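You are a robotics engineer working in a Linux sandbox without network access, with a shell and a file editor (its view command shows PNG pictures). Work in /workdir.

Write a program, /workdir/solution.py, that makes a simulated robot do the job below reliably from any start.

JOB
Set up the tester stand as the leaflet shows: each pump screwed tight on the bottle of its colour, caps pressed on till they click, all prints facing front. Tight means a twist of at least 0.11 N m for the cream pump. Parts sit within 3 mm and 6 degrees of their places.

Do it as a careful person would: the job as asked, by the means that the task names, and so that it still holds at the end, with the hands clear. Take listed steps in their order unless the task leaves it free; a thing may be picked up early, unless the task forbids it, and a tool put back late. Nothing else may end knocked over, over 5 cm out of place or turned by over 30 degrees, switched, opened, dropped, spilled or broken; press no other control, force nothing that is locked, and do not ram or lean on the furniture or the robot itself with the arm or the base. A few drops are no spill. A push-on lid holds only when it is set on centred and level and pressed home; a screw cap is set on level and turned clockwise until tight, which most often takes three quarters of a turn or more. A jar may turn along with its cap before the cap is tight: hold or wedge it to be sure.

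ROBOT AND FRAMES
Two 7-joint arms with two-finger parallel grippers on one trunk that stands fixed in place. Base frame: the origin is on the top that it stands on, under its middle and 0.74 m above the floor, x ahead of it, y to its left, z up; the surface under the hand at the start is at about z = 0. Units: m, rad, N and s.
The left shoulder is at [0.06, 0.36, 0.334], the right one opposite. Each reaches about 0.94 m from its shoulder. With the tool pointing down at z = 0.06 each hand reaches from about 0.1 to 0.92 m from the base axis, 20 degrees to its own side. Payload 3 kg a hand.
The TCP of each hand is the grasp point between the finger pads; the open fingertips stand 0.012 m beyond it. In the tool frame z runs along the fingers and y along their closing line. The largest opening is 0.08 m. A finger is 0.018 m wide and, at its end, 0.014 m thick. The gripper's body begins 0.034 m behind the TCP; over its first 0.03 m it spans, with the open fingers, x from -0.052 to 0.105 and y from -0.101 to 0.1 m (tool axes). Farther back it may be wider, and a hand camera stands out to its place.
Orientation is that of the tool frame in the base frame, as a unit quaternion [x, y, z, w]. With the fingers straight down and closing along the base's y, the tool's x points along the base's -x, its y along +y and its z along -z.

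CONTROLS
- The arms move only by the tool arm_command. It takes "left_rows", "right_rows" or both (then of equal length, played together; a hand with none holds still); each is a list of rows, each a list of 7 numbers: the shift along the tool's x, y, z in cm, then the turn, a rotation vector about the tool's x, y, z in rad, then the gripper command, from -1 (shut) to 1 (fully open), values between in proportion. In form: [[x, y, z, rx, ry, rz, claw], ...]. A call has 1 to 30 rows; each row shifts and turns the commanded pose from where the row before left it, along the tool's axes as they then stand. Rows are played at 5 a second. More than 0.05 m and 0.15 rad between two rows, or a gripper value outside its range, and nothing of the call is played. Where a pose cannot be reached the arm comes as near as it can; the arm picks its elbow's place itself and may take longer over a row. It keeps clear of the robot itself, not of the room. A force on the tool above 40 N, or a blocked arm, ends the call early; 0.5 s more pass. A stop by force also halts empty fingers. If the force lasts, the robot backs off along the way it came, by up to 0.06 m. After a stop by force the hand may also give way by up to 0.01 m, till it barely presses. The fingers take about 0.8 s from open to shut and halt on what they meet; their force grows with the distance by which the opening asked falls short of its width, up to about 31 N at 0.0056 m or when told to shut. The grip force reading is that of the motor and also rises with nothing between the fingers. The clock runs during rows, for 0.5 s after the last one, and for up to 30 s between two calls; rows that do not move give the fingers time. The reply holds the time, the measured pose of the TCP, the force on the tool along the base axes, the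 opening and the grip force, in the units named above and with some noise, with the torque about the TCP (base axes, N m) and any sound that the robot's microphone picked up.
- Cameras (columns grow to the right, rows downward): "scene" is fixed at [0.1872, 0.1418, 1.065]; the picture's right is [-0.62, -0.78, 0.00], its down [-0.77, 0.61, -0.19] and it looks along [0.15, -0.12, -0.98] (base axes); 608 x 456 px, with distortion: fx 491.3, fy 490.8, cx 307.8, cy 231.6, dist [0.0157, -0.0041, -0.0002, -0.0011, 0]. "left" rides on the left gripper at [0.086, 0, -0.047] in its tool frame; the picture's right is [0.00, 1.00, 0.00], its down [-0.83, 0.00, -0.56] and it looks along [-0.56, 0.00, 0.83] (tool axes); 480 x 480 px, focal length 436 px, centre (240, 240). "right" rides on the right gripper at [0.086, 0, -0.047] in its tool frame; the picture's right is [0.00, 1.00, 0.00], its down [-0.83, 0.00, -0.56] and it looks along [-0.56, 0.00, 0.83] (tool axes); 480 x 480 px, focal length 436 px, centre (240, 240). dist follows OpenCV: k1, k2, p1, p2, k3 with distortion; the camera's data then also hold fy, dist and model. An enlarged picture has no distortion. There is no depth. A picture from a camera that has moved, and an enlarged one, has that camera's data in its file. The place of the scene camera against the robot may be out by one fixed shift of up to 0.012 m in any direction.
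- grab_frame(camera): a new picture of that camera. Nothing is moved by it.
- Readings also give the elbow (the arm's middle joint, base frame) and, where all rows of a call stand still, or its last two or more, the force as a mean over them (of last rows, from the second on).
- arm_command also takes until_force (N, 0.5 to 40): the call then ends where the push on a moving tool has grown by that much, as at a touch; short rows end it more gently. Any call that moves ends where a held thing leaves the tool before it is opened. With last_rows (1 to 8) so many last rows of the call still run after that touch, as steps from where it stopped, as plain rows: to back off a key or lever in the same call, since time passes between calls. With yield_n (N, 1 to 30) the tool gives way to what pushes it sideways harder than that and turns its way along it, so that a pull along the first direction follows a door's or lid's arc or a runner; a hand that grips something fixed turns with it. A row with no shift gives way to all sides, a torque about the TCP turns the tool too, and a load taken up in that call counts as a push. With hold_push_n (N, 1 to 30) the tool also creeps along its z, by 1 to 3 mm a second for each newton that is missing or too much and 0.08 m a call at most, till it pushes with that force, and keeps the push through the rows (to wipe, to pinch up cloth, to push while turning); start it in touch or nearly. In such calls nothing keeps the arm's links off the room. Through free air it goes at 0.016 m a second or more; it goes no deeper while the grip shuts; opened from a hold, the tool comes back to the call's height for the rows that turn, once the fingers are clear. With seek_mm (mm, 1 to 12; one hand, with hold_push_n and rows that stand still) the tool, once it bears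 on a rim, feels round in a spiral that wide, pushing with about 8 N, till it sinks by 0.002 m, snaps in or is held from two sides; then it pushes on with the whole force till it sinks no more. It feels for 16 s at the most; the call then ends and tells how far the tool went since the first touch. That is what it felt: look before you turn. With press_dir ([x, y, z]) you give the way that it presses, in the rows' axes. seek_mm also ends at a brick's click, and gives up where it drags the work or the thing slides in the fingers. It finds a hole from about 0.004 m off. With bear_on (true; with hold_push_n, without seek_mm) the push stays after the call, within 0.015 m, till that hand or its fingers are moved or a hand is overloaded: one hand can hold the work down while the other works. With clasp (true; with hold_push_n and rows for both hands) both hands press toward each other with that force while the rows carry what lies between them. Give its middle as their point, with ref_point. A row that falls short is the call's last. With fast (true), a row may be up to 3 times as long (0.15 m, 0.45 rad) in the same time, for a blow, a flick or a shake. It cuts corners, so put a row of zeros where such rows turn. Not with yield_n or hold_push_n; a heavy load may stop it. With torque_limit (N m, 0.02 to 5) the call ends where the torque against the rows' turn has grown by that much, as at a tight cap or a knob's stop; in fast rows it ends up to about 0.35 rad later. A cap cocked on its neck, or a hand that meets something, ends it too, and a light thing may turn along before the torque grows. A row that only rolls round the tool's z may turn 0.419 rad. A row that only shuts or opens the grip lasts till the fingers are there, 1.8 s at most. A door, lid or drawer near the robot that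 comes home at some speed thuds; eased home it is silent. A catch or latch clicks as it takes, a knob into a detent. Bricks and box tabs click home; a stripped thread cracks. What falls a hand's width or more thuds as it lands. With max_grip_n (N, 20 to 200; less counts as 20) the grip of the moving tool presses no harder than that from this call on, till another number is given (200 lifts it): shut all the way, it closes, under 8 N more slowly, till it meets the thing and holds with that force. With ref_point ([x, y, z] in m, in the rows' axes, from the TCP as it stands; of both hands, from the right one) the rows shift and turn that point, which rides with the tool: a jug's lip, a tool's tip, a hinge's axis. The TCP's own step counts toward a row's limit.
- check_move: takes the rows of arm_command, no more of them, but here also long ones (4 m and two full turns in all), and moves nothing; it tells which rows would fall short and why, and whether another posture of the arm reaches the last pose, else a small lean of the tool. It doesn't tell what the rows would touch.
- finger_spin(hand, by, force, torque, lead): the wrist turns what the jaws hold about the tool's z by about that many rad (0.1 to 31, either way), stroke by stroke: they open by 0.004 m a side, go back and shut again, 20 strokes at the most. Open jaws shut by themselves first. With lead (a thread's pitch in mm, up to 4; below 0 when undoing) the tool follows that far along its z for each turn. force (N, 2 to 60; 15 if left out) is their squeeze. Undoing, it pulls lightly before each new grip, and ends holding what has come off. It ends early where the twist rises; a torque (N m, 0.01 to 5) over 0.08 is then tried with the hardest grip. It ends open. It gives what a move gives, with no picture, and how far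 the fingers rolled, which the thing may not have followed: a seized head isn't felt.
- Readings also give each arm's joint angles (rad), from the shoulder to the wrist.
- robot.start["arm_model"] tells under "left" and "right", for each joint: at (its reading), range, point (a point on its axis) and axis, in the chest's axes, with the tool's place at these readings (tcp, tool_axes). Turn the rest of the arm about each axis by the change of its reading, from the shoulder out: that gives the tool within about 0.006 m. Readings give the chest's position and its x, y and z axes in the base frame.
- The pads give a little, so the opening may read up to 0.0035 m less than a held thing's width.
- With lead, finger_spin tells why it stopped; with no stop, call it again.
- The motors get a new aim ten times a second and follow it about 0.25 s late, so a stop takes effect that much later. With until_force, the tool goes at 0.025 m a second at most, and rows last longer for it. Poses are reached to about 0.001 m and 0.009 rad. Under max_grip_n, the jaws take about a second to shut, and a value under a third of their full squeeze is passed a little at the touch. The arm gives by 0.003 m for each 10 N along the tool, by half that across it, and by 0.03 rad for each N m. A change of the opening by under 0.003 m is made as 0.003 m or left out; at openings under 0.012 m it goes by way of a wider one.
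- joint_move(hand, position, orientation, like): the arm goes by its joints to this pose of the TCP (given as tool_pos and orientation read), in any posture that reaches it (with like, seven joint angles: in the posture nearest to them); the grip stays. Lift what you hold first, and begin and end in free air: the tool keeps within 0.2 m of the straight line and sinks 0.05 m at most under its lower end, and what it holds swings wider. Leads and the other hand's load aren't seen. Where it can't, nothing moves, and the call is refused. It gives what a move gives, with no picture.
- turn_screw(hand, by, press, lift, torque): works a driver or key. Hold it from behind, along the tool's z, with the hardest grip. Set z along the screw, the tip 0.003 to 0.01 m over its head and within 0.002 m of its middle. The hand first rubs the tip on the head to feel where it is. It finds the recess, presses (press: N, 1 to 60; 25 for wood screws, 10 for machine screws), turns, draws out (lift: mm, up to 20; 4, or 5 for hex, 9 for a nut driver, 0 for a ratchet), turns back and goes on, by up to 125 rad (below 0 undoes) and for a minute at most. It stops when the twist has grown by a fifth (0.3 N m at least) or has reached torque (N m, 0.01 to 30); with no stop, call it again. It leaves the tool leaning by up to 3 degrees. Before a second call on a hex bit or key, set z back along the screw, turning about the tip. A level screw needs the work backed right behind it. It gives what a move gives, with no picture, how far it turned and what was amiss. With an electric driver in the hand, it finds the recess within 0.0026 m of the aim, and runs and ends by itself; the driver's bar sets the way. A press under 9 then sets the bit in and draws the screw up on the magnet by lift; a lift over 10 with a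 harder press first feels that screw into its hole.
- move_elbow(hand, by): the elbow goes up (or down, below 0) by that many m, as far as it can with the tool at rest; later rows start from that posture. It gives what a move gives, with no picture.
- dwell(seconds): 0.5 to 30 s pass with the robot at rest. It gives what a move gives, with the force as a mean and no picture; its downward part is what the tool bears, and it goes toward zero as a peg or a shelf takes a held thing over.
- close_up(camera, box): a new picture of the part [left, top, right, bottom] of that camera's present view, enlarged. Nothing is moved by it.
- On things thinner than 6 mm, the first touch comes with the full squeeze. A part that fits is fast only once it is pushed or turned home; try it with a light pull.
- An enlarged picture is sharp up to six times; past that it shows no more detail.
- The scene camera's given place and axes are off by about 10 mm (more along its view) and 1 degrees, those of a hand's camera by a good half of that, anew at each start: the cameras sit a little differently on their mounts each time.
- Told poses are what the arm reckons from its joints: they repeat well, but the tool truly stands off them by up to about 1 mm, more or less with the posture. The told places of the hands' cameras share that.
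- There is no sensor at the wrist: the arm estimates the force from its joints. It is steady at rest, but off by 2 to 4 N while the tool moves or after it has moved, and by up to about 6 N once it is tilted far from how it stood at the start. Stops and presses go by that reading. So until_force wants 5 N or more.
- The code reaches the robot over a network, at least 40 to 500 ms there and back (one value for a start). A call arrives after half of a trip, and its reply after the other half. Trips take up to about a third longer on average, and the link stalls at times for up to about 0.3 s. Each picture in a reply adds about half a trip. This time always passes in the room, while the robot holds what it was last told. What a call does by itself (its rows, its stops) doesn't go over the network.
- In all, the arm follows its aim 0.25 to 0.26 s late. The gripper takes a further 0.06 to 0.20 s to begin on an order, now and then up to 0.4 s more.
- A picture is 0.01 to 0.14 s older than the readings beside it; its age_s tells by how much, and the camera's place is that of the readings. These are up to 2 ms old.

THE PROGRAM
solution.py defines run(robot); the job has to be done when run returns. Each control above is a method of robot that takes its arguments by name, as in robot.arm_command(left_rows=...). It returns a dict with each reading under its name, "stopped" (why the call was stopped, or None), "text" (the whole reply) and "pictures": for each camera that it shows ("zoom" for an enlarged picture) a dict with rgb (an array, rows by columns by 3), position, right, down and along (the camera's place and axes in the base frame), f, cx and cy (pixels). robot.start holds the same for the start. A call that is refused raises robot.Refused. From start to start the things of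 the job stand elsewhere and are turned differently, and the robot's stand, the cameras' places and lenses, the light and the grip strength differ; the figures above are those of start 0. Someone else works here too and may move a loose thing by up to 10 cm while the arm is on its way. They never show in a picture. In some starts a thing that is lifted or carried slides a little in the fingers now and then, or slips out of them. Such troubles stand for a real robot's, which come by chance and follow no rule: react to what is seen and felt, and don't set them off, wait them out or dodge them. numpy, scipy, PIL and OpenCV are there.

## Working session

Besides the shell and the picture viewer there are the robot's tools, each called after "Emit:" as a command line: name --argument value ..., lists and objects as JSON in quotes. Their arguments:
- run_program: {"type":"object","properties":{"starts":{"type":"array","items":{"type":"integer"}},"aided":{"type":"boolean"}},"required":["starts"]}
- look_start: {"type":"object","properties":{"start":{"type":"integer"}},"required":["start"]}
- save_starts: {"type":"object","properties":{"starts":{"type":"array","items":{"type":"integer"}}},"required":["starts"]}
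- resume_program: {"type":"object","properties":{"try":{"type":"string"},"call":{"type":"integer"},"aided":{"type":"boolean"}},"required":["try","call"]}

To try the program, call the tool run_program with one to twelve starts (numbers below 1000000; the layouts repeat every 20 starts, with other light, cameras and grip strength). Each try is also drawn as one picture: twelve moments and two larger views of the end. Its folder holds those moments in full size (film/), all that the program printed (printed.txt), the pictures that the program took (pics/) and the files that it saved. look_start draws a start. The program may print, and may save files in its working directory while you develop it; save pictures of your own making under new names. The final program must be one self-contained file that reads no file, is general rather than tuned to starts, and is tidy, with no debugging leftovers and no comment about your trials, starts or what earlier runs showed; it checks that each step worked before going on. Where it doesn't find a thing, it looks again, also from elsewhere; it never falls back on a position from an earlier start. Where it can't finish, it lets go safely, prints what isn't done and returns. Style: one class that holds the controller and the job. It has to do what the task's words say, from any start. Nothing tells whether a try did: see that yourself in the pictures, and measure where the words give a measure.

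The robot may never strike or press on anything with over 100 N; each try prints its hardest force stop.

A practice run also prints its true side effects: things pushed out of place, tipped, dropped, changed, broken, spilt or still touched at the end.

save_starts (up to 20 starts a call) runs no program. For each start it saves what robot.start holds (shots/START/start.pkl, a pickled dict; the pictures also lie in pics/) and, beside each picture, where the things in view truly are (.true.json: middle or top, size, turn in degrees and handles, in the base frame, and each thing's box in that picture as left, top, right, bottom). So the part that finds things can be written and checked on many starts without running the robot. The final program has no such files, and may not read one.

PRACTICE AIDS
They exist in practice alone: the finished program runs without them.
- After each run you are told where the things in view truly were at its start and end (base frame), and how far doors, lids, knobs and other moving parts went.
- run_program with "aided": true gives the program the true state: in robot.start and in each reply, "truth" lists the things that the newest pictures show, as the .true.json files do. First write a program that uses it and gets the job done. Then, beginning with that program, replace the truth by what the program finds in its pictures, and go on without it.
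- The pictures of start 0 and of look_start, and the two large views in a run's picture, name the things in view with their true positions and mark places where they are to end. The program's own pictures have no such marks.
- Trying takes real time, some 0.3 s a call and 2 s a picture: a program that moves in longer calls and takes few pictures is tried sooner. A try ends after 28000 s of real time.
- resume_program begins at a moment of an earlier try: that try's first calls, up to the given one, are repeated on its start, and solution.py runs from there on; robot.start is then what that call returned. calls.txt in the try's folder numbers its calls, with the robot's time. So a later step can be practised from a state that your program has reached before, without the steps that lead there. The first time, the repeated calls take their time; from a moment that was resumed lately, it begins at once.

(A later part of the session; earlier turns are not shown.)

```bash
cd /workdir; cat src/30_vision.py
```

```text
    # Pictures

    def view_of(self, picture, camera):
        """A picture with its camera's data, in colours relative to the table's."""
        rgb = cv2.GaussianBlur(np.asarray(picture["rgb"], np.float32), (0, 0), 0.6)
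        told = shift(*picture["position"])
        told[:3, :3] = Rotation.from_matrix(
            np.array([picture["right"], picture["down"], picture["along"]]).T).as_matrix()
        return Record(camera=camera, told=told, error=np.eye(4), raw=rgb, masks={},
                      balls=POLE - [0, 0, 0, 0.012],
                      focal=np.array([picture["f"], picture.get("fy", picture["f"])]),
                      centre=np.array([picture["cx"], picture["cy"]]) - 0.5,
                      lens=np.array(picture.get("dist", np.zeros(5)), float),
                      size=np.array(rgb.shape[1::-1]))

    def snapshot(self, camera):
        """A new picture, with balls round the robot as it then stood."""
        view = self.view_of(self.call("grab_frame", camera=camera)["pictures"][camera], camera)
        for arm in self.arms.values():
            centres, radii = self.arm_balls(arm, self.posture(arm), self.hand_balls(self.width(arm)))
            radii += np.where(np.arange(len(radii)) < len(arm.radii), -0.012, 0.0025)
            view.balls = np.vstack([view.balls, np.column_stack([centres, radii])])
        return view

    def robot_depths(self, view):
        """How far off the robot itself stands in each pixel."""
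        if "robot" not in view.masks:
            view.masks["robot"] = np.full(view.size[::-1], 9, np.float32)
            pixels, depths = self.project(view, view.balls[:, :3])
            for index in np.argsort(-depths):
                radius, depth = view.balls[index, 3], depths[index]
                if depth > radius + 0.01:
                    cv2.circle(view.masks["robot"], tuple(map(int, pixels[index])),
                               int(radius * view.focal[0] / depth), float(depth), -1)
        return view.masks["robot"]

    def eye(self, view):
        return view.told @ self.mount[view.camera] @ view.error

    def project(self, view, points):
        """Pixels and depths of points of the base frame."""
        eye = self.eye(view)
        seen = (points - eye[:3, 3]) @ eye[:3, :3]
        flat = seen[..., :2] / np.maximum(seen[..., 2:], 0.01)
        square = np.minimum((flat ** 2).sum(-1, keepdims=True), 1.0)
        flat = flat * (1 + square * (view.lens[0] + square * view.lens[1]))
        return flat * view.focal + view.centre, seen[..., 2]

    def point_at(self, view, pixels, height):
        """Where the rays through these pixels meet a level plane."""
        eye = self.eye(view)
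        flat = (np.asarray(pixels, float) - view.centre) / view.focal
        flat = flat / (1 + view.lens[0] * (flat ** 2).sum(-1, keepdims=True))
        rays = np.concatenate([flat, np.ones_like(flat[..., :1])], -1) @ eye[:3, :3].T
        return eye[:3, 3] + rays * (height - eye[2, 3]) / np.minimum(rays[..., 2:], -0.05)

    @staticmethod
    def sample(image, pixels):
        if not len(pixels):
            return np.zeros(pixels.shape[:-1] + image.shape[2:])
        places = pixels.reshape(len(pixels), -1, 2).astype(np.float32)
        values = cv2.remap(image, places, None, cv2.INTER_LINEAR, borderMode=cv2.BORDER_REPLICATE)
        return values.reshape(pixels.shape[:-1] + image.shape[2:])

    @staticmethod
    def chroma(rgb):
        """Redness, yellowness and brightness."""
        red, green, blue = np.moveaxis(rgb, -1, 0)
        total = red + green + blue
        scale = 1.5 / (total + 0.2)
        return (red - green) * scale, ((red + green) / 2 - blue) * 1.15 * scale, total / 3

    def balance(self, views):
        """Learns the colour that the table has in a camera: the commonest warm one."""
        rgb = np.concatenate([view.raw[::4, ::4].reshape(-1, 3) for view in views])
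        red, yellow, bright = self.chroma(rgb / 150)
        warm = (bright > 0.45) & (bright < 1.55) & (yellow > 0.05)
        counts, reds, yellows = np.histogram2d(
            red[warm], yellow[warm], [np.arange(-0.1, 0.2, 0.004), np.arange(0, 0.32, 0.004)])
        counts = cv2.GaussianBlur(counts, (0, 0), 2)
        peaks = np.argwhere((counts == cv2.dilate(counts, np.ones((7, 7))))
                            & (counts > 0.3 * counts.max()))
        row, column = peaks[peaks[:, 1].argmax()]
        table = warm & (np.hypot(red - reds[row] - 0.002, yellow - yellows[column] - 0.002) < 0.02)
        self.table_colour[views[0].camera] = np.median(rgb[table], 0)
        for view in views:
            view.masks = {}

    def mask(self, view, colour):
        """How much each pixel has this colour, from 0 to 1."""
        if "chroma" not in view.masks:
            view.image = view.raw / self.table_colour[view.camera].astype(np.float32)
            view.masks["chroma"] = self.chroma(cv2.GaussianBlur(view.image, (0, 0), 0.8))
        if colour not in view.masks:
            red, yellow, bright = view.masks["chroma"]
            warmth, across = 0.55 * red + 0.83 * yellow, red - 0.68 * yellow
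            tests = {
                "green": lambda: ramp(-red, 0.05, 0.14) * ramp(yellow, -0.08, -0.03),
                "pink": lambda: ramp(across, 0.05, 0.14) * ramp(red, 0.04, 0.1),
                "orange": lambda: ramp(warmth, 0.22, 0.34) * ramp(red, 0.11, 0.17),
                "yellow": lambda: ramp(-across, 0.045, 0.085) * ramp(red, -0.05, -0.02),
                "wood": lambda: (ramp(warmth, 0.08, 0.16) * ramp(-warmth, -0.42, -0.34)
                                 * ramp(-abs(across), -0.07, -0.04)),
                "teal": lambda: (ramp(-red, 0.045, 0.075) * ramp(-yellow, 0.06, 0.1)
                                 * ramp(bright, 0.4, 0.5)),
                "white": lambda: (ramp(-yellow, 0.02, 0.05) * ramp(-abs(red + 0.015), -0.05, -0.035)
                                  * ramp(bright, 0.4, 0.55)),
                "slate": lambda: np.maximum(ramp(-yellow, 0.04, 0.08) * ramp(-bright, -1.1, -0.9),
                                            ramp(-bright, -0.2, -0.12)),
            }
            view.masks[colour] = tests[colour]().astype(np.float32)
        return view.masks[colour]

    # Fitting models to pictures

    @staticmethod
    def behind(eye, points, boxes, grow):
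        """Which points have one of the boxes between them and the eye."""
        way = eye - points
        way = np.where(abs(way) < 1e-9, 1e-9, way)[:, None]
        near = (boxes[:, 0] - grow - points[:, None]) / way
        far = (boxes[:, 1] + grow - points[:, None]) / way
        enter, leave = np.minimum(near, far).max(-1), np.maximum(near, far).min(-1)
        return ((enter < leave) & (leave > 0) & (enter < 1)).any(1)

    def visible(self, view, points, thing):
        """Which points lie in the picture, not hidden by the robot or by other things."""
        pixels, depth = self.project(view, points)
        shown = (depth > 0.03) & ((pixels > 4) & (pixels < view.size - 5)).all(1)
        column, row = np.clip(pixels, 0, view.size - 1).astype(int).T
        shown &= self.robot_depths(view)[row, column] > depth - 0.012
        eye = self.eye(view)[:3, 3]
        for other in self.things.values():
            if other is not thing and other.pose is not None and shown.any():
                local = apply(inverse(other.pose), np.vstack([eye, points]))
                lifted = local[1:] + unit(local[0] - local[1:]) * 0.004
                shown &= ~self.behind(local[0], lifted, other.shape.boxes, 0.0007)
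        return shown

    def in_front(self, view, pose, hull):
        """The part of a convex piece that lies before the camera."""
        ahead = self.project(view, apply(pose, hull))[1][:, None] - 0.025
        front = ahead[:, 0] > 0
        part = ahead[front, None] / (ahead[front, None] - ahead[~front])
        cuts = hull[front, None] + part * (hull[~front] - hull[front, None])
        return np.vstack([hull[front], cuts.reshape(-1, 3)])

    def outline(self, view, thing, pose, coloured=False):
        """Visible points on the outline of a thing or of its coloured part, with outward
        normals in the picture."""
        points, normals, polygons = [], [], []
        for hull in thing.shape.patches if coloured else thing.shape.hulls:
            hull = self.in_front(view, pose, hull)
            if len(hull) < 4:
                return np.zeros((0, 3)), np.zeros((0, 2))
            pixels, depth = self.project(view, apply(pose, hull))
            ring = cv2.convexHull(pixels.astype(np.float32), returnPoints=False)[:, 0]
            ring = np.append(ring, ring[0])
            sides = np.diff(pixels[ring], axis=0)
            outward = unit(sides[:, ::-1] * [1, -1])
            arc = np.append(0, np.cumsum(length(sides) + 1e-6))
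            step = max(3.0, thing.shape.size / 50 * view.focal[0] / depth.mean())
            where = np.interp(np.arange(step / 2, arc[-1], step), arc, np.arange(len(arc)))
            side = where.astype(int)
            points.append(hull[ring[side]] + (where - side)[:, None]
                          * (hull[ring[side + 1]] - hull[ring[side]]))
            normals.append(outward[side])
            polygons.append((outward, (outward * pixels[ring[:-1]]).sum(1)))
        owner = np.repeat(np.arange(len(points)), [len(part) for part in points])
        points, normals = np.concatenate(points), np.concatenate(normals)
        eye = apply(inverse(pose), self.eye(view)[None, :3, 3])[0]
        keep = ~self.behind(eye, points, thing.shape.shades, 0.0)
        points = apply(pose, points)
        pixels = self.project(view, points)[0] + normals
        for index, (outward, offset) in enumerate(polygons):
            keep &= (owner == index) | ((pixels @ outward.T - offset).max(1) > 1)
        keep &= self.visible(view, points, thing)
        return points[keep], normals[keep]

    def inner_lines(self, view, thing, pose):
        """Visible points on the lines within a thing's outline, with their normals."""
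        points, ways, facing = np.moveaxis(thing.shape.lines, 1, 0)
        eye = apply(inverse(pose), self.eye(view)[None, :3, 3])[0]
        keep = (unit(eye - points) * facing).sum(1) > 0.2
        keep &= ~self.behind(eye, points, thing.shape.boxes, -0.0003)
        ahead, points = apply(pose, points + ways * MM), apply(pose, points)
        keep &= self.visible(view, points, thing)
        along = self.project(view, ahead[keep])[0] - self.project(view, points[keep])[0]
        return points[keep], unit(along[:, ::-1] * [1, -1])

    def profiles(self, image, pixels, normals, steps):
        """The picture across each edge, averaged a little along it."""
        along = normals[:, None, None, ::-1] * [1, -1] * np.array([-2, 0, 2])[:, None]
        across = normals[:, None, None] * steps[:, None, None]
        return self.sample(image, pixels[:, None, None] + across + along).mean(2)

    def colour_steps(self, mask, pixels, normals, reach):
        """How far outward the colour ends at each point, and how clearly."""
        width = int(np.clip(reach / 3, 2, 6))
        steps = np.arange(-int(reach) - width, int(reach) + width) + 0.5
        total = np.cumsum(np.pad(self.profiles(mask, pixels, normals, steps), ((0, 0), (1, 0))), 1)
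        drop = (2 * total[:, width:-width] - total[:, :-2 * width] - total[:, 2 * width:]) / width
        offsets = np.arange(-int(reach), int(reach) + 1)
        best = (drop * np.exp(-0.3 * (offsets / reach) ** 2)).argmax(1)
        return offsets[best], ramp(drop[np.arange(len(best)), best], 0.2, 0.6)

    def sharp_edges(self, image, pixels, normals, reach):
        """The nearest edge at each point to a fraction of a pixel, and how clear it is."""
        steps = np.arange(-reach - 1, reach + 1.1, 0.5)
        profile = self.profiles(image, pixels, normals, steps)
        slope = length(profile[:, 2:] - profile[:, :-2])
        before, peak, after = slope[:, :-2], slope[:, 1:-1], slope[:, 2:]
        steps = steps[2:-2]
        worth = np.sqrt(peak) * (peak >= before) * (peak >= after) * np.exp(-0.5 * (steps / reach) ** 2)
        best = np.arange(len(worth)), worth.argmax(1)
        bend = np.minimum(before[best] - 2 * peak[best] + after[best], -1e-9)
        offsets = steps[best[1]] + np.clip(0.25 * (before[best] - after[best]) / bend, -0.25, 0.25)
        return offsets, ramp(peak[best], 0.008, 0.03) * (worth[best] > 0)

    def edge_errors(self, view, thing, pose, reach):
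        """Model points, how they move the picture's edges, and how far off they are (m).
        A reach above 0 looks that far for the end of the thing's colour, one below 0 for a
        sharp edge; 0 takes the sharp edges close by, with those inside the outline."""
        points, normals = self.outline(view, thing, pose, reach > 0)
        mask = self.mask(view, thing.colour)
        if not reach:
            points, normals = map(np.concatenate, zip((points, normals),
                                                      self.inner_lines(view, thing, pose)))
        if len(points) < 6:
            return None
        pixels, depth = self.project(view, points)
        pixel = depth / view.focal[0]
        if reach > 0:
            offsets, clear = self.colour_steps(mask, pixels, normals, max(3, reach / pixel.mean()))
            spread = np.maximum(pixel, reach / 3)
        else:
            offsets, clear = self.sharp_edges(view.image, pixels, normals,
                                              np.clip(round((-reach or 0.0008) / pixel.mean()), 2, 8))
            spread = np.hypot(0.4 * pixel, 0.00015)
        inward = -(normals * (pixels - view.centre) / view.focal).sum(1)
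        return points, np.column_stack([normals, inward]), offsets * pixel, spread, clear

    def fit(self, thing, views, pose, freedom, reaches, origin=None, calibrate=False):
        """Moves a pose till the model lies on the pictures' edges. freedom tells how far it
        may shift and turn (m, rad): about its middle, or in the frame origin. With
        calibrate, the camera's place on its mount and the arm's error in each picture are
        fitted as well."""
        axes = np.eye(3) if origin is None else origin[:3, :3]
        if calibrate:
            freedom = np.concatenate([freedom, MOUNT_ERROR, *[ARM_ERROR] * len(views)])
        stiffness, moved = 1 / np.square([*freedom, EDGE_ERROR]), np.zeros(len(freedom) + 1)
        for reach in reaches:
            pivot = apply(pose, thing.shape.middle[None])[0] if origin is None else origin[:3, 3]
            rows = []
            for view in views:
                found = self.edge_errors(view, thing, pose, reach)
                if found is None:
                    continue
                points, push, error, spread, clear = found
                eye = self.eye(view)
                way, seen = push @ eye[:3, :3].T, (points - eye[:3, 3]) @ eye[:3, :3]
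                slopes = [way @ axes, np.cross(points - pivot, way) @ axes]
                if calibrate:
                    own = -np.column_stack([push, np.cross(seen, push)])
                    slopes += [own] + [own * (other is view) for other in views]
                weight = clear * min(1, 60 / len(points))
                rows.append(np.column_stack([error, spread, weight, *slopes, np.ones(len(points))]))
            if not rows:
                continue
            rows = np.concatenate(rows)
            (error, spread, clear), slopes = rows[:, :3].T, rows[:, 3:]
            step = np.zeros(len(moved))
            for looseness in (4, 2, 1.5, 1.5, 1.5):
                weight = clear / (spread ** 2 + ((error - slopes @ step) / looseness) ** 2)
                step = np.linalg.solve((slopes.T * weight) @ slopes + np.diag(stiffness),
                                       (slopes.T * weight) @ error - stiffness * moved)
            moved[:-1] += step[:-1]
            pose = frame(pivot + axes @ step[:3], axes @ step[3:6]) @ shift(*-pivot) @ pose
            if calibrate:
                mount, *errors = (frame(*part) for part in step[6:-1].reshape(-1, 2, 3))
                self.mount[views[0].camera] = self.mount[views[0].camera] @ mount
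                for view, error in zip(views, errors):
                    view.error = view.error @ error
        return pose

    def snugness(self, thing, views, pose, slack=0.0):
        """The share of a model's edges that lie right on edges in the pictures."""
        scores = []
        for *_, error, spread, clear in filter(None, (self.edge_errors(view, thing, pose, 0) for view in views)):
            error = error - np.clip(np.median(error), -EDGE_ERROR, EDGE_ERROR)
            scores.append(clear * np.exp(-(error / (2 * spread + slack)) ** 2))
        return sum(map(sum, scores)) / (sum(map(len, scores)) + 5)

    def refit(self, thing, views, freedom=(0.002, 0.002, 1e-6, 1e-6, 1e-6, 0.004)):
        """The pose, within a few millimetres of the known one, that fits some pictures best."""
        fits = [self.fit(thing, views, shift(x, y) @ thing.pose, freedom, (-0.0015, -0.001, 0, 0))
                for x, y in product((0, -0.002, 0.002), repeat=2)]
        return max(fits, key=lambda pose: self.snugness(thing, views, pose)
                   * np.exp(-(length(pose[:3, 3] - thing.pose[:3, 3]) / 0.007) ** 2))

    def support(self, thing, views, pose, slack=0.002):
        """The share of the outline where the thing's colour ends, and how many points show.
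        The card has no one colour, so any sharp edge counts for it."""
        total = count = 0
        for view in views:
            points, normals = self.outline(view, thing, pose, thing.kind != "card")
            if len(points):
                pixels, depth = self.project(view, points)
                step = normals * np.maximum(2.0, slack * view.focal[0] / depth)[:, None]
                mask = self.mask(view, thing.colour)
                if thing.kind == "card":
                    offsets, clear = self.sharp_edges(view.image, pixels, normals, 4)
                    total += (clear * (abs(offsets) < 1.5)).sum()
                else:
                    inside = np.maximum(self.sample(mask, pixels - step), self.sample(mask, pixels - 2 * step))
                    total += (inside - self.sample(mask, pixels + step)).sum()
                count += len(points)
        return total / max(count, 1), count

    # Finding things

    def blobs(self, thing, view, height):
        """Places on the table where a patch of the thing's colour and size shows."""
        mask = ((self.mask(view, thing.colour) > 0.5) & (self.robot_depths(view) > 5)).astype(np.uint8)
        for other in self.things.values():
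            for hull in other.shape.hulls if other is not thing and other.pose is not None else ():
                pixels, depth = self.project(view, apply(other.pose, hull))
                if depth.min() > 0.03:
                    cv2.fillConvexPoly(mask, cv2.convexHull(pixels.astype(np.int32)), 0)
        mask = cv2.morphologyEx(mask, cv2.MORPH_OPEN, np.ones((3, 3), np.uint8))
        mask = cv2.morphologyEx(mask, cv2.MORPH_CLOSE, np.ones((7, 7), np.uint8))
        _, _, stats, centres = cv2.connectedComponentsWithStats(mask)
        places = self.point_at(view, centres[1:], height)
        depths = self.project(view, places)[1]
        share = stats[1:, cv2.CC_STAT_AREA] * (depths / view.focal[0]) ** 2 / thing.shape.area
        keep = (share > 0.2) & (share < 3) & (length(places[:, :2]) < 1.1)
        keep &= self.visible(view, places, thing) & (self.room_gaps(places, 0.0, [thing]) > 0.002)
        return [(min(part, 1 / part), view, place) for part, place in zip(share[keep], places[keep])]

    def guesses(self, thing, views):
        """Poses that a thing may have, the likelier ones first."""
        holder, places = HOLDERS.get(thing.kind, (None, ()))
        if holder and self.things[holder].pose is not None:
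            yield from (self.things[holder].pose @ place for place in places)
        for rest in thing.shape.rests:
            middle = apply(rest, thing.shape.middle[None])[0]
            found = [blob for view in views for blob in self.blobs(thing, view, middle[2])]
            for _, view, place in sorted(found, key=lambda blob: -blob[0])[:10]:
                reach = thing.shape.size / 8
                yaws = np.linspace(0, 2 * np.pi, thing.shape.turns, endpoint=False)
                poses = [self.fit(thing, [view], shift(*place) @ spin(z=yaw) @ shift(*-middle) @ rest,
                                  LOOSE, (reach, reach / 2, reach / 3)) for yaw in yaws]
                yield max(poses, key=lambda pose: self.credit(thing, [view], pose, reach / 4))

    def credit(self, thing, views, pose, slack=0.002):
        """The support of a pose, less where little of it shows."""
        share, count = self.support(thing, views, pose, slack)
        return share * count / (count + 10)

    def refined(self, thing, views, pose):
        reaches = (-0.003, -0.002, 0, 0) if thing.kind == "card" else (0.008, 0.005, 0.003, -0.002, 0, 0)
        return self.fit(thing, views, pose, NEAR, reaches)

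    def locate(self, thing, views):
        """Looks for a thing all over some pictures; tells whether it was found."""
        best, found, thing.pose, thing.front = 0.42, None, None, 0.0
        for pose in self.guesses(thing, views):
            pose = self.refined(thing, views, pose)
            credit = self.credit(thing, views, pose)
            if credit > best:
                best, found = credit, pose
            if credit > 0.7:
                break
        thing.pose = found
        return found is not None

    def confirm(self, thing, views):
        """Refines a thing's pose where it was last seen; tells whether it is still there."""
        pose = self.refined(thing, views, thing.pose)
        there = self.credit(thing, views, pose) > 0.4
        if there:
            thing.pose = pose
        return there

    def read_print(self, thing, views):
        """Turns a thing's pose so that its print lies on the model's front."""
        if thing.kind in PRINTS:
            other_way = thing.pose @ spin(z=np.pi)
            thing.front += sum(self.print_shows(thing, view, thing.pose)
                               - self.print_shows(thing, view, other_way) for view in views)
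            if thing.front < 0:
                thing.pose, thing.front = other_way, -thing.front

    def print_shows(self, thing, view, pose):
        """Up to 1 where the model's front shows a print, down to -1 where it shows plain."""
        points = apply(pose, PRINTS[thing.kind][:, :3])
        way = self.eye(view)[:3, 3] - points.mean(0)
        facing = unit(way) @ -pose[:3, 1]
        shown = self.visible(view, points, thing)
        if facing < 0.2 or shown.mean() < 0.5:
            return 0.0
        mask, pixels = self.mask(view, thing.colour), self.project(view, points[shown])[0]
        low, middle, high = np.percentile(self.sample(view.image, pixels), (8, 50, 92), axis=0)
        printed = {"bottle": ramp(middle.min() / middle.max(), 0.65, 0.85),
                   "block": ramp((high - low)[1] / high[1], 0.12, 0.3),
                   "card": ramp(self.sample(mask, pixels).mean(), 0.1, 0.4)}[thing.kind]
        return (2 * printed - 1) * shown.mean() * ramp(facing * 0.3 / length(way), 0.12, 0.6)

    # Looking about

    def viewpoint(self, arms, target, distance, headings=None, leans=(0, 20, 34), thing=None):
        """The easiest arm and posture from which a camera sees a point, or None. The camera
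        looks toward a heading (rad), leaning from straight down (degrees)."""
        headings = np.arange(0, 360, 30) * DEGREE if headings is None else headings
        choices = []
        for heading, lean in product(headings, np.array(leans) * DEGREE):
            eye = target - distance * np.array([np.sin(lean) * np.cos(heading),
                                                np.sin(lean) * np.sin(heading), -np.cos(lean)])
            pose = shift(*eye) @ pointing(heading, lean - CAMERA_PITCH) @ shift(*-CAMERA_PLACE)
            sight = np.linspace(target + 0.05 * unit(eye - target), eye, 14)
            hidden = (self.room_gaps(sight, 0.0, [thing]) < 0.012).any()
            for arm in arms:
                carried = self.carried_by(arm)
                other = self.other(arm)
                if self.hand_gaps(pose[None], carried).min() > 0.02:
                    found = self.best_posture(arm, [pose], carried,
                                              partner=None if other.load else self.parking(other))
                    if found:
                        choices.append((found[0] + 3 * hidden + 0.6 * (arm is not self.active), arm, found[1]))
        return min(choices, key=lambda choice: choice[0])[1:] if choices else None

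    def look_at(self, target, distance, arms=None, **options):
        """A list with a picture of a point from a hand's camera; empty if none can see it."""
        for _ in range(2):
            found = self.viewpoint(arms or self.arms.values(), target, distance, **options)
            if found:
                with suppress(NoWay):
                    self.take_turn(*found)
                    return [self.snapshot(found[0].hand)]
        return []

    def find_stand(self):
        """Finds the stand in the scene camera, and from it the wall, shelf and leaflet."""
        for reach in (None, 0.36, 0.28):
            for arm in self.arms.values() if reach else ():
                pose = self.tool(arm)
                pose[:3, 3] = arm.base + unit((pose[:3, 3] - arm.base) * [1, 1, 0]) * reach + 0.38 * UP
                self.glide(arm, pose)
            for camera in ("scene", *HANDS) if reach else ("scene",):
                views = [self.snapshot(camera)]
                self.balance(views)
                if self.locate(self.stand, views):
                    return self.furnish()
        raise Setback("the stand was not found")

    def furnish(self):
        if self.stand.pose[:2, 1] @ self.stand.pose[:2, 3] < 0:
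            self.stand.pose = self.stand.pose @ spin(z=np.pi)
        self.things["shelf"].pose = self.stand.pose
        self.things["leaflet"].pose = self.stand.pose @ frame((0, 0.228, 0.14), (-29 * DEGREE, 0, 0))

    def calibrate(self, arm):
        """Learns how a hand's camera sits on its mount, from views of the stand."""
        middle = self.stand.pose[:3, 3]
        outward = np.arctan2(*(middle - arm.base)[1::-1])
        views = []
        for heading, leans, distance, ahead, aside in (
                (-100, (10, 25), 0.38, 0, 0.08), (-35, (35, 25), 0.45, 0, -0.1), (0, (-5, 5), 0.33, -0.05, 0),
                (0, (20, 10), 0.5, 0.1, 0), (35, (35, 25), 0.38, 0, 0.08), (100, (10, 25), 0.38, 0, -0.08)):
            heading = outward + heading * DEGREE
            target = middle + (spin(z=heading) @ shift(ahead, aside))[:3, 3]
            views += self.look_at(target, distance, [arm], leans=leans, thing=self.stand,
                                  headings=heading + np.array([-15, 0, 15]) * DEGREE)
        if len(views) < 3:
            raise Setback(f"the {arm.hand} camera cannot be brought over the stand")
        self.balance(views)
        pose = self.stand.pose
        for reaches in ((0.04, 0.03, 0.02, 0.012, 0.008, 0.005, 0.003), (-0.004, -0.003, -0.002, -0.002, 0, 0, 0, 0)):
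            pose = self.fit(self.stand, views, pose, (0.03, 0.03, 1e-6, 1e-6, 1e-6, 0.1), reaches,
                            calibrate=True)
            self.balance(views)
        if self.credit(self.stand, views, pose) < 0.5:
            raise Setback(f"the {arm.hand} camera does not see the stand where it should")
        self.stand.pose = pose
        self.furnish()
        return views

    def missing(self):
        return [thing for thing in self.things.values() if thing.colour and thing.pose is None]

    def take_stock(self, views):
        """Looks for the missing things, and measures them once all that hides them is known."""
        for thing in [thing for thing in self.missing() if self.locate(thing, views)]:
            self.confirm(thing, views)
            self.read_print(thing, views)

    def survey(self, views=()):
        """Looks over the table, and again from elsewhere while something is missing."""
        views = list(views)
        spots = [(-0.22, 0.08), (-0.46, 0.06), (-0.42, -0.16), (-0.15, -0.2),
                 (0.12, -0.22), (0.4, -0.18), (0.32, 0.08)]
        wider = [(0.55, 0.05), (0.2, 0.15), (0, -0.3), (-0.1, 0.1), (-0.3, -0.05), (-0.6, -0.1), (-0.6, 0.2)]
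        for leans, spots in (((0, 15), spots), ((25, 35), wider), ((35, 45), spots)):
            for x, y in spots:
                views += self.look_at((self.stand.pose @ shift(x, y))[:3, 3], 0.44, leans=leans)
            self.take_stock(views)
            if not self.missing():
                return
```

```bash
cd /workdir; head -c 29000 src/40_job.py
```

```text
    # Taking and setting down

    def middle(self, thing):
        return apply(thing.pose, thing.shape.middle[None])[0]

    def search(self, thing, views=()):
        """Finds a thing that is not where it was last seen: near there, or anywhere."""
        group = [thing]
        if thing.kind in HOLDERS:
            holder = self.things[HOLDERS[thing.kind][0]]
            group = [holder] + [other for other in self.things.values()
                                if other.kind == thing.kind and not other.placed]
        views, last = list(views), None if thing.pose is None else self.middle(thing) * [1, 1, 0]
        for member in group:
            member.pose, member.lost = None, False
        for leans in () if last is None else ((0, 15), (30, 40)):
            views += self.look_at(last, 0.42, leans=leans)
            self.take_stock(views)
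            if thing.pose is not None:
                return
        self.survey()
        if thing.pose is None:
            raise Setback(f"the {thing.name} was not found")

    def inspect(self, thing):
        """Looks at a thing's faces till it is clear which of them bears the print."""
        if thing.pose is None or thing.lost:
            self.search(thing)
        for sides in ((-90, 90), (-120, -60, 60, 120), (-90,), (90,), (-130, -50, 50, 130)):
            if thing.kind not in PRINTS or thing.front > 0.8:
                return
            target = apply(thing.pose, PRINTS[thing.kind][:, :3]).mean(0)
            views = self.look_at(target, 0.2 + thing.shape.size / 2, leans=(50, 35), thing=thing,
                                 headings=yaw_of(thing.pose) + np.array(sides) * DEGREE)
            if views and self.confirm(thing, views):
                self.read_print(thing, views)
            elif views:
                self.search(thing, views)
        if thing.front < 0.2:
            raise Setback(f"the print of the {thing.name} cannot be seen")

    @staticmethod
    def grip_width(thing, grasp):
        return HANDLING[thing.kind].widths[abs(grasp[:2, 1]).argmax()]

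    def access(self, arm, thing, pose, grasp, spare, skip=(), skews=(0,), slanted=False):
        """The best way for an arm to bring a grasp down on a thing in this pose, with the
        fingers so much wider than it; None if there is none. It comes straight down, or
        slanted along the fingers. With skews, closing the fingers may turn the thing."""
        kind, other = HANDLING[thing.kind], self.other(arm)
        opening = self.grip_width(thing, grasp) + 2 * spare if len(skews) == 1 else OPEN
        hand, loaded = self.hand_balls(opening), self.hand_balls(opening, thing, grasp)
        pivot, ways = shift(grasp[0, 3]), []
        bottom = pose[2, 3] + thing.shape.boxes[:, 0, 2].min()
        for tier, top in enumerate((max(HIGH - bottom, kind.clear + 0.03), HIGH + 0.035 - bottom, kind.clear)):
            for yaw, slant in product(range(0, 360, 15) if thing.shape.round else skews, {False, slanted}):
                turn = pivot @ spin(z=yaw * DEGREE) @ inverse(pivot)
                tool = pose @ turn @ grasp
                rise = tool[:3, 2] / min(tool[2, 2], -0.5) if slant else UP
                line = np.array([shift(*rise * z) @ tool for z in np.linspace(top, 0, 17)])
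                gap = self.hand_gaps(line, hand, [thing, *skip]).min()
                if min(gap, self.hand_gaps(line[-1:], HAND).min()) < 0.001:
                    continue
                if slanted and self.room_gaps(apply(line, loaded[len(hand):, :3]), loaded[len(hand):, 3],
                                              [thing]).min() < -0.002:
                    continue
                found = self.best_posture(arm, line[::4], loaded, [thing],
                                          None if other.load else self.parking(other))
                if found:
                    cost = found[0] + 250 * max(0.012 - gap, 0) + tier / 2 + slant
                    ways.append(Record(cost=cost + abs(yaw) / 15 * (not thing.shape.round), posture=found[1],
                                       turn=turn, rise=rise, top=top, opening=opening))
            if ways:
                return min(ways, key=lambda way: way.cost)
        return None

    def way_in(self, arm, thing, grasp, seat, base):
        spare = 0.003 if thing.kind == "block" else 0.005
        return self.access(arm, thing, seat, grasp, spare, [] if base is self.stand else [base])

    def plan(self, thing, onward, skews=(0,)):
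        """The arm, the grasp and the way down to a thing. onward gives the way to its next
        place for an arm and a grasp."""
        kind, plans = HANDLING[thing.kind], []
        holders = [self.things[HOLDERS[thing.kind][0]]] if thing.kind in HOLDERS else []
        for lean in kind.pitches:
            for arm, (x, height, yaw), pitch in product(self.arms.values(), kind.grips, {lean, -lean}):
                corner = 9 * np.sin(lean * DEGREE) + 12 * (np.cos(lean * DEGREE) - 1)
                grasp = shift(x * MM, 0, (height + corner) * MM) @ pointing(yaw * DEGREE, pitch * DEGREE)
                take = (self.access(arm, thing, thing.pose, grasp, 0.011, holders, skews, not holders)
                        or self.access(arm, thing, thing.pose, grasp, 0.004, holders, skews, not holders))
                give = take and onward(arm, grasp)
                if give:
                    cost = take.cost + give.cost + lean / 12 + abs(x) / 40 + 0.6 * (arm is not self.active)
                    plans.append((cost, arm, grasp, take))
            if plans and min(plan[0] for plan in plans) < 5 + lean / 8:
                break
        if not plans:
            raise NoWay(f"no arm can take the {thing.name} to its place")
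        return min(plans, key=lambda plan: plan[0])[1:]

    def take(self, thing, onward, skews=(0,)):
        """Picks a thing up; gives the arm that holds it."""
        for _ in range(4):
            self.inspect(thing)
            arm, grasp, way = self.plan(thing, onward, skews)
            self.take_turn(arm, way.posture)
            self.set_fingers(arm, way.opening)
            top, views = self.tool(arm), []
            near = min(thing.shape.boxes[:, 1, 2].max() - grasp[2, 3] + 0.025, way.top)
            for height in (way.top, near):
                if views:
                    self.glide(arm, shift(*way.rise * height) @ thing.pose @ way.turn @ grasp)
                views.append(self.snapshot(arm.hand))
                if not (self.confirm(thing, views[-1:]) and self.confirm(thing, views)):
                    self.glide(arm, top)
                    self.search(thing, views[-1:])
                    break
            else:
                self.settle(arm, shift(*way.rise * near) @ thing.pose @ way.turn @ grasp)
                self.grip(arm, thing, thing.pose @ way.turn, grasp)
                self.lift(arm, way)
                return arm
        raise Setback(f"the {thing.name} does not stay where it was seen")

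    def grip(self, arm, thing, pose, grasp):
        """Goes down round a thing and closes the fingers on it."""
        if self.glide(arm, pose @ grasp, 0.005, touch=7):
            raise Setback(f"the fingers met something on their way to the {thing.name}")
        self.settle(arm, pose @ grasp)
        self.set_fingers(arm, 0.0)
        if not -0.0037 < self.width(arm) - self.grip_width(thing, grasp) < 0.002:
            raise Setback(f"the fingers did not close on the {thing.name}")
        off = inverse(self.tool(arm)) @ pose @ grasp
        arm.load, arm.grasp, thing.placed = thing, grasp @ shift(-off[0, 3], 0, -off[2, 3]), False
        arm.held_width, arm.firm_grasp = self.width(arm), arm.grasp

    def lift(self, arm, way):
        """Lifts the held part, a little aside if something hangs close over it."""
        start = self.tool(arm)
        load = self.carried_by(arm)[len(self.hand_balls(OPEN)):]
        line = np.array([shift(*way.rise * z) @ start for z in np.linspace(0.03, way.top, 12)])
        asides = [np.eye(4)] + [shift(*point) for point in circle(5, 0, 12)]
        spared = [thing for thing in self.things.values() if thing.kind != "shelf"]
        gaps = [self.room_gaps(apply(aside @ line, load[:, :3]), load[:, 3], spared, within=0.002).min()
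                for aside in asides]
        aside = asides[np.argmax(gaps)]
        self.glide(arm, aside @ line[0], 0.008)
        self.glide(arm, aside @ line[-1])
        self.check_hold(arm)

    def check_hold(self, arm):
        if self.width(arm) < 0.9 * arm.held_width - 0.002:
            thing, arm.load = arm.load, None
            thing.lost = True
            raise Setback(f"the {thing.name} slipped out of the fingers")

    def side_view(self, arm):
        """A list with the other hand's picture of the held part; empty if it cannot see it."""
        other, thing = self.other(arm), arm.load
        if self.active is other:
            return [self.snapshot(other.hand)]
        angles = np.array((0, 20, -20, 40, -40) if thing.kind == "card" else (35, -35, 55, -55)) * DEGREE
        across = np.arctan2(*self.tool(arm)[1::-1, 1])
        return self.look_at(thing.pose[:3, 3], 0.22 + thing.shape.size / 2, [other], leans=(65, 50), thing=thing,
                            headings=across + np.append(angles, angles + np.pi))

    def measure_slide(self, arm, views):
        """Finds how the held part lies in the fingers, wherever it has slid."""
        thing, tool, fits = arm.load, self.tool(arm), []
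        reaches = (-0.004, -0.003, -0.002, 0, 0) if thing.kind == "card" else (0.008, 0.005, 0.003, -0.002, -0.001, 0, 0)
        for down, turn in product((0, 0.005, 0.01), np.arange(-4, 5) * 0.005 / thing.shape.size):
            pose = shift(z=-down) @ tool @ spin(y=turn) @ inverse(arm.grasp)
            pose = self.fit(thing, views, pose, IN_HAND, reaches, tool)
            fits.append((self.credit(thing, views, pose) + self.snugness(thing, views, pose), pose))
        score, pose = max(fits, key=lambda fit: fit[0])
        if score < 0.6:
            raise Setback(f"the {thing.name} cannot be made out in the fingers")
        arm.grasp = arm.firm_grasp = inverse(pose) @ tool

    def measure_load(self, arm, base):
        """Measures the held part, and tells where this arm's camera sees the thing under it.
        That camera shows a slide but hardly its extent, and the card only edge-on: then the
        other hand looks from the side."""
        self.check_hold(arm)
        thing, tool, views = arm.load, self.tool(arm), [self.snapshot(arm.hand)]
        seen, firm = self.refit(base, views), tool @ inverse(arm.firm_grasp)
        pose = self.fit(thing, views, firm, LEVEL, (0.004, 0.002, -0.002, -0.0015, -0.001, 0, 0))
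        if (thing.kind != "card" and length((pose - firm)[:3, 3]) < 0.0016
                and self.snugness(thing, views, pose, 0.0005) > 0.5):
            arm.grasp = inverse(pose) @ tool
        else:
            for view in self.side_view(arm):
                view.error = inverse(self.eye(view)) @ seen @ inverse(self.refit(base, [view])) @ self.eye(view)
                views.append(view)
            self.measure_slide(arm, views)
        thing.pose = self.tool(arm) @ inverse(arm.grasp)
        return seen

    def hover(self, arm, seat, base):
        """Brings the held part down to just over its seat, measuring on the way. Gives the
        way taken and the seat as this arm has to aim at it."""
        thing = arm.load
        for _ in range(4):
            way, planned = self.way_in(arm, thing, arm.grasp, seat, base), arm.grasp
            if not way:
                raise NoWay(f"the {thing.name} cannot be set in as it lies in the fingers")
            self.take_turn(arm, way.posture)
            target = seat @ way.turn
            for height in (way.top, HANDLING[thing.kind].hover):
                self.glide(arm, shift(z=height) @ target @ arm.grasp, 0.012)
                seen = self.measure_load(arm, base) @ inverse(base.pose) @ seat
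                target = shift(*(seen - seat)[:3, 3]) @ seat @ way.turn
                slide = inverse(planned) @ arm.grasp
                if length(slide[:3, 3]) > 0.004 or length(turn_of(slide)) > 0.05:
                    self.rise(arm, way.top - height)
                    break
            else:
                self.settle(arm, shift(z=height) @ target @ arm.grasp, inverse(arm.grasp)[:3, 3])
                return way, target
        raise Setback(f"the {thing.name} keeps sliding in the fingers")

    def set_in(self, arm, seat, base):
        """Lowers the held part till it rests in its seat; it feels its way if it meets a rim."""
        thing, rests_at = arm.load, HANDLING[arm.load.kind].rests_at
        way, target = self.hover(arm, seat, base)
        self.glide(arm, shift(z=rests_at - 0.002 if rests_at else 0) @ target @ arm.grasp, 0.002, touch=8)
        if thing.pose[2, 3] - seat[2, 3] - rests_at > 0.002:
            self.play(arm, [np.zeros(6)] * 3, hold_push_n=8, seek_mm=4, press_dir=(-self.tool(arm)[2, :3]).tolist())
        short = thing.pose[2, 3] - seat[2, 3] - rests_at
        if short > 0.0025:
            raise Setback(f"the {thing.name} stopped {short / MM:.0f} mm short of its seat")
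        return way

    def let_go(self, arm, way):
        """Opens the fingers and rises; gives pictures of the part from close by and from above."""
        self.set_fingers(arm, way.opening)
        arm.load, views = None, []
        self.play(arm, [np.zeros(6)] * 2)
        for height in (0.04, way.top - 0.04):
            self.rise(arm, height)
            views.append(self.snapshot(arm.hand))
        return views

    def sits(self, thing, views, seat):
        """Measures a part that was set in; tells whether it is in its seat."""
        pose = self.fit(thing, views, seat, (0.003, 0.003, 0.003, 0.03, 0.03, 0.05),
                        (0.004, 0.003, 0.002, -0.002, -0.001, 0, 0)[3 * (thing.kind == "card"):])
        off = apply(inverse(seat) @ pose, thing.shape.middle[None])[0] - thing.shape.middle
        turn = turn_of(inverse(seat) @ pose)[:2 if thing.shape.round else 3]
        thing.pose = pose
        return self.credit(thing, views, pose) > 0.35 and length(off) < 0.0026 and length(turn) < 5 * DEGREE

    def onward(self, thing, seat, base):
        return lambda arm, grasp: self.way_in(arm, thing, grasp, seat, base)

    @contextmanager
    def imagining(self, poses):
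        """Lets the planner see things, given by name, in other poses."""
        before = {name: self.things[name].pose for name in poses}
        try:
            for name, pose in poses.items():
                self.things[name].pose = pose
            yield
        finally:
            for name, pose in before.items():
                self.things[name].pose = pose

    def can_plan(self, thing, onward, poses):
        with self.imagining(poses), suppress(NoWay):
            return bool(self.plan(thing, onward))
        return False

    def free_spots(self, thing):
        """Poses on the table before the stand with room round them, the roomiest first."""
        poses = np.array([self.stand.pose @ frame((x, y, 0), (0, 0, yaw * DEGREE)) for x, y, yaw in product(
            np.arange(-0.45, 0.46, 0.075), np.arange(-0.27, 0.1, 0.06), (0, 45, 90, 135))])
        corners = apply(poses, np.array(list(product(*thing.shape.boxes[0].T))))
        room = self.room_gaps(corners, 0.0, [thing], within=0.09).min(1)
        for base in (np.zeros(3), *(arm.base for arm in self.arms.values())):
            room = np.minimum(room, length(poses[:, :3, 3] - base) - 0.2)
        order = np.argsort(0.03 * length(poses[:, :3, 3] - self.stand.pose[:3, 3]) - room)
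        return poses[order[room[order] > 0.03]][:40]

    def relocate(self, thing, onward, later):
        """Moves a thing that cannot go straight to its seat to a spot from which it can,
        once the things in later stand as given there."""
        spots = list(islice((spot for spot in self.free_spots(thing)
                             if self.can_plan(thing, onward, {**later, thing.name: spot})), 5))

        def way_down(arm, grasp):
            for spot in spots:
                way = self.access(arm, thing, spot, grasp, 0.008)
                if way:
                    return Record(spot=spot, **vars(way))
            return None

        arm = self.holder_of(thing) or self.take(thing, way_down, (0, -30, 30, -50, 50))
        way = way_down(arm, arm.grasp)
        if not way:
            raise NoWay(f"there is no room to set the {thing.name} down")
        self.take_turn(arm, way.posture)
        self.measure_load(arm, self.stand)
        self.glide(arm, shift(z=0.02) @ way.spot @ way.turn @ arm.grasp)
        self.glide(arm, shift(z=-0.002) @ way.spot @ way.turn @ arm.grasp, 0.003, touch=6)
        views = self.let_go(arm, way)
        thing.pose = way.spot
        if not self.confirm(thing, views):
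            self.search(thing, views)

    # The steps of the leaflet

    def holder_of(self, thing):
        return next((arm for arm in self.arms.values() if arm.load is thing), None)

    def install(self, thing, seat, base, entry=np.eye(4)):
        """Brings a part to its seat and sees that it sits there."""
        arm = self.holder_of(thing) or self.take(thing, self.onward(thing, seat @ entry, base))
        self.clicked = False
        views = self.let_go(arm, self.set_in(arm, seat @ entry, base))
        if thing.kind == "card":
            views = [self.snapshot(self.other(arm).hand)]
        if not self.sits(thing, views, seat @ shift(z=HANDLING[thing.kind].rests_at)):
            raise Setback(f"the {thing.name} does not sit in its place")
        if thing.kind == "cap":
            self.press_home(arm, thing)
        thing.pose, thing.placed = seat @ shift(z=HANDLING[thing.kind].rests_at * (thing.kind == "pump")), True

    def press_home(self, arm, cap):
        """Presses a cap down with shut fingers, a little at a time, till it clicks."""
        self.set_fingers(arm, 0.0)
        above = self.tool(arm)
        tip = apply(above, np.array([[-0.007 * np.clip(10 * above[2, 0], -1, 1), 0, 0.012]]))[0]
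        top = cap.pose[:3, 3] + cap.shape.boxes[0, 1, 2] * UP
        self.glide(arm, shift(*top - tip + 0.02 * UP) @ above)
        self.glide(arm, shift(*top - tip + 0.002 * UP) @ above, 0.005, touch=8)
        down = np.append(-0.001 * above[2, :3], np.zeros(3))
        for _ in range(20):
            if self.clicked or self.readings[f"{arm.hand}_contact_force"][2] > 32:
                break
            self.play(arm, [down])
        self.rise(arm, 0.06)
        if not self.clicked:
            raise Setback("a cap did not click")

    def plan_strokes(self, pump, seat):
        """The arm, its posture over a pump, and the arc through which the hand can turn there."""
        grip, step = seat @ shift(z=HANDLING["pump"].grips[0][1] * MM), 10 * DEGREE
        bottle, hand = self.things[f"{pump.colour} bottle"], self.hand_balls(0.044)
        poses = np.array([shift(*grip[:3, 3]) @ pointing(-index * step) for index in range(36)])
        gaps = np.min([self.hand_gaps(shift(z=z) @ poses, hand, [pump, bottle]).min(1)
                       for z in (0, 0.03, 0.06)], 0)
        plans = []
        for arm, first in product(self.arms.values(), range(0, 36, 2)):
            free = np.cumprod(np.roll(gaps, -first) > 0.004).sum()
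            arc, sense = min(STROKE, (free - 2) * step), -np.sign(arm.base[1])

            def lack(postures):
                end = postures[:, 6] + sense * arc
                return 20 * np.maximum(np.maximum(arm.limits[6, 0] - end, end - arm.limits[6, 1]) + 0.45, 0)

            line = [shift(z=z) @ poses[first] for z in (0.08, 0.04, 0)]
            found = arc > 0.3 and self.best_posture(arm, line, hand, [], self.parking(self.other(arm)), lack)
            if found:
                plans.append((found[0] + 8 / arc + 0.6 * (arm is not self.active), arm, found[1], line[-1], arc))
        if not plans:
            raise Setback(f"no hand can turn the {pump.name}")
        return min(plans, key=lambda plan: plan[0])[1:]

    def tighten(self, pump, seat):
        """Screws a pump down stroke by stroke, till the twist rises."""
        arm, posture, lowest, arc = self.plan_strokes(pump, seat)
        self.take_turn(arm, posture)
        self.set_fingers(arm, 0.044)
        views = [self.snapshot(arm.hand)]
        seat = self.refit(pump, views) @ inverse(pump.pose) @ seat
        lowest[:2, 3] = seat[:2, 3]
        above = pump.pose[2, 3] - seat[2, 3]
        if self.glide(arm, shift(z=above) @ lowest, 0.005, touch=7):
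            raise Setback(f"the fingers met something on their way to the {pump.name}")
        for _ in range(int(24 / arc)):
            self.settle(arm, shift(z=max(above, arc / 2 / np.pi * PITCH_OF_THREAD * MM)) @ lowest)
            reply = self.call("finger_spin", hand=arm.hand, by=arc, force=20, torque=TWIST, lead=PITCH_OF_THREAD)
            above -= reply["fingers rolled"] / 2 / np.pi * PITCH_OF_THREAD * MM
            tight = "torque" in (reply["stopped"] or "")
            self.set_fingers(arm, 0.044)
            if tight:
                break
            back = turn_of(inverse(self.tool(arm)) @ lowest)[2]
            self.play(arm, [np.array([0, 0, 0, 0, 0, back / 7])] * 7)
        views = self.let_go(arm, Record(opening=0.044, top=0.08))
        if not (self.sits(pump, views, seat) and tight):
            raise Setback(f"the {pump.name} is not screwed down")
        pump.pose = seat

    def seats(self):
        """Where each part belongs, by its name, in the leaflet's order."""
        sockets = [shift(x, 0, 0.012) for x in (-0.085, 0, 0.085)]
        names = [f"{colour} {kind}" for kind in ("bottle", "pump") for colour in COLOURS]
        names += ["cap 1", "cap 2", "cap 3", "block", "card"]
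        places = [socket @ shift(z=z) for z in (0, 0.082, 0.099) for socket in sockets]
        places += [shift(0, -0.054, 0.012), shift(0, 0.06, 0.012)]
        return {name: self.stand.pose @ place for name, place in zip(names, places)}

    def steps(self):
        """The leaflet's steps, as what each achieves and how."""
        things, seats = self.things, self.seats()

        def install(name, base="stand", entry=np.eye(4)):
            return partial(self.install, things[name], seats[name], things[base], entry)

        steps = [(f"the {colour} bottle in its socket", install(f"{colour} bottle")) for colour in COLOURS]
        for colour in COLOURS:
            pump = f"{colour} pump"
            steps.append((f"the {pump} on its bottle", install(pump, f"{colour} bottle")))
            steps.append((f"the {pump} screwed tight", partial(self.tighten, things[pump], seats[pump])))
        steps += [(f"a cap on the {colour} pump", install(f"cap {number}", f"{colour} pump"))
                  for number, colour in enumerate(COLOURS, 1)]
        return steps + [("the price block in its slot", install("block", entry=BLOCK_LEAN)),
                        ("the card in its slot", install("card"))]

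    def prepare(self):
        self.find_stand()
        arms = sorted(self.arms.values(), key=lambda arm: -length(arm.base - self.stand.pose[:3, 3]))
        self.survey([view for arm in arms for view in self.calibrate(arm)])
        self.floor = 0.0

    def free_block(self):
        """Moves the price block now if the filled stand would leave no way to fetch it."""
        block, seats = self.things["block"], self.seats()
        onward = self.onward(block, seats.pop("block") @ BLOCK_LEAN, self.stand)
        del seats["card"]
        self.inspect(block)
        if block.lost or self.holder_of(block) or not self.can_plan(block, onward, seats):
            self.relocate(block, onward, seats)

    def back_out(self):
        """Takes each hand back up the way it came; an empty one opens a little first."""
        for arm in self.arms.values():
            if arm.above is not None and length((arm.above - self.tool(arm))[:3, 3]) > 0.01:
                if not arm.load:
                    self.set_fingers(arm, max(arm.opening, self.width(arm) + 0.008))
                self.glide(arm, arm.above, 0.012)

    def attempt(self, action):
        """Tries something a few times; tells whether it worked."""
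        for _ in range(TRIES):
            try:
                action()
                return True
            except Setback as setback:
                print(f"Setback: {setback}.")
                self.back_out()
        return False

    def work(self):
        """Does the job and tells what is left undone."""
        if not self.attempt(self.prepare):
            return ["the whole job"]
        self.attempt(self.free_block)
        steps = self.steps()
        while steps and self.attempt(steps[0][1]):
            del steps[0]
        return [name for name, _ in steps]
```

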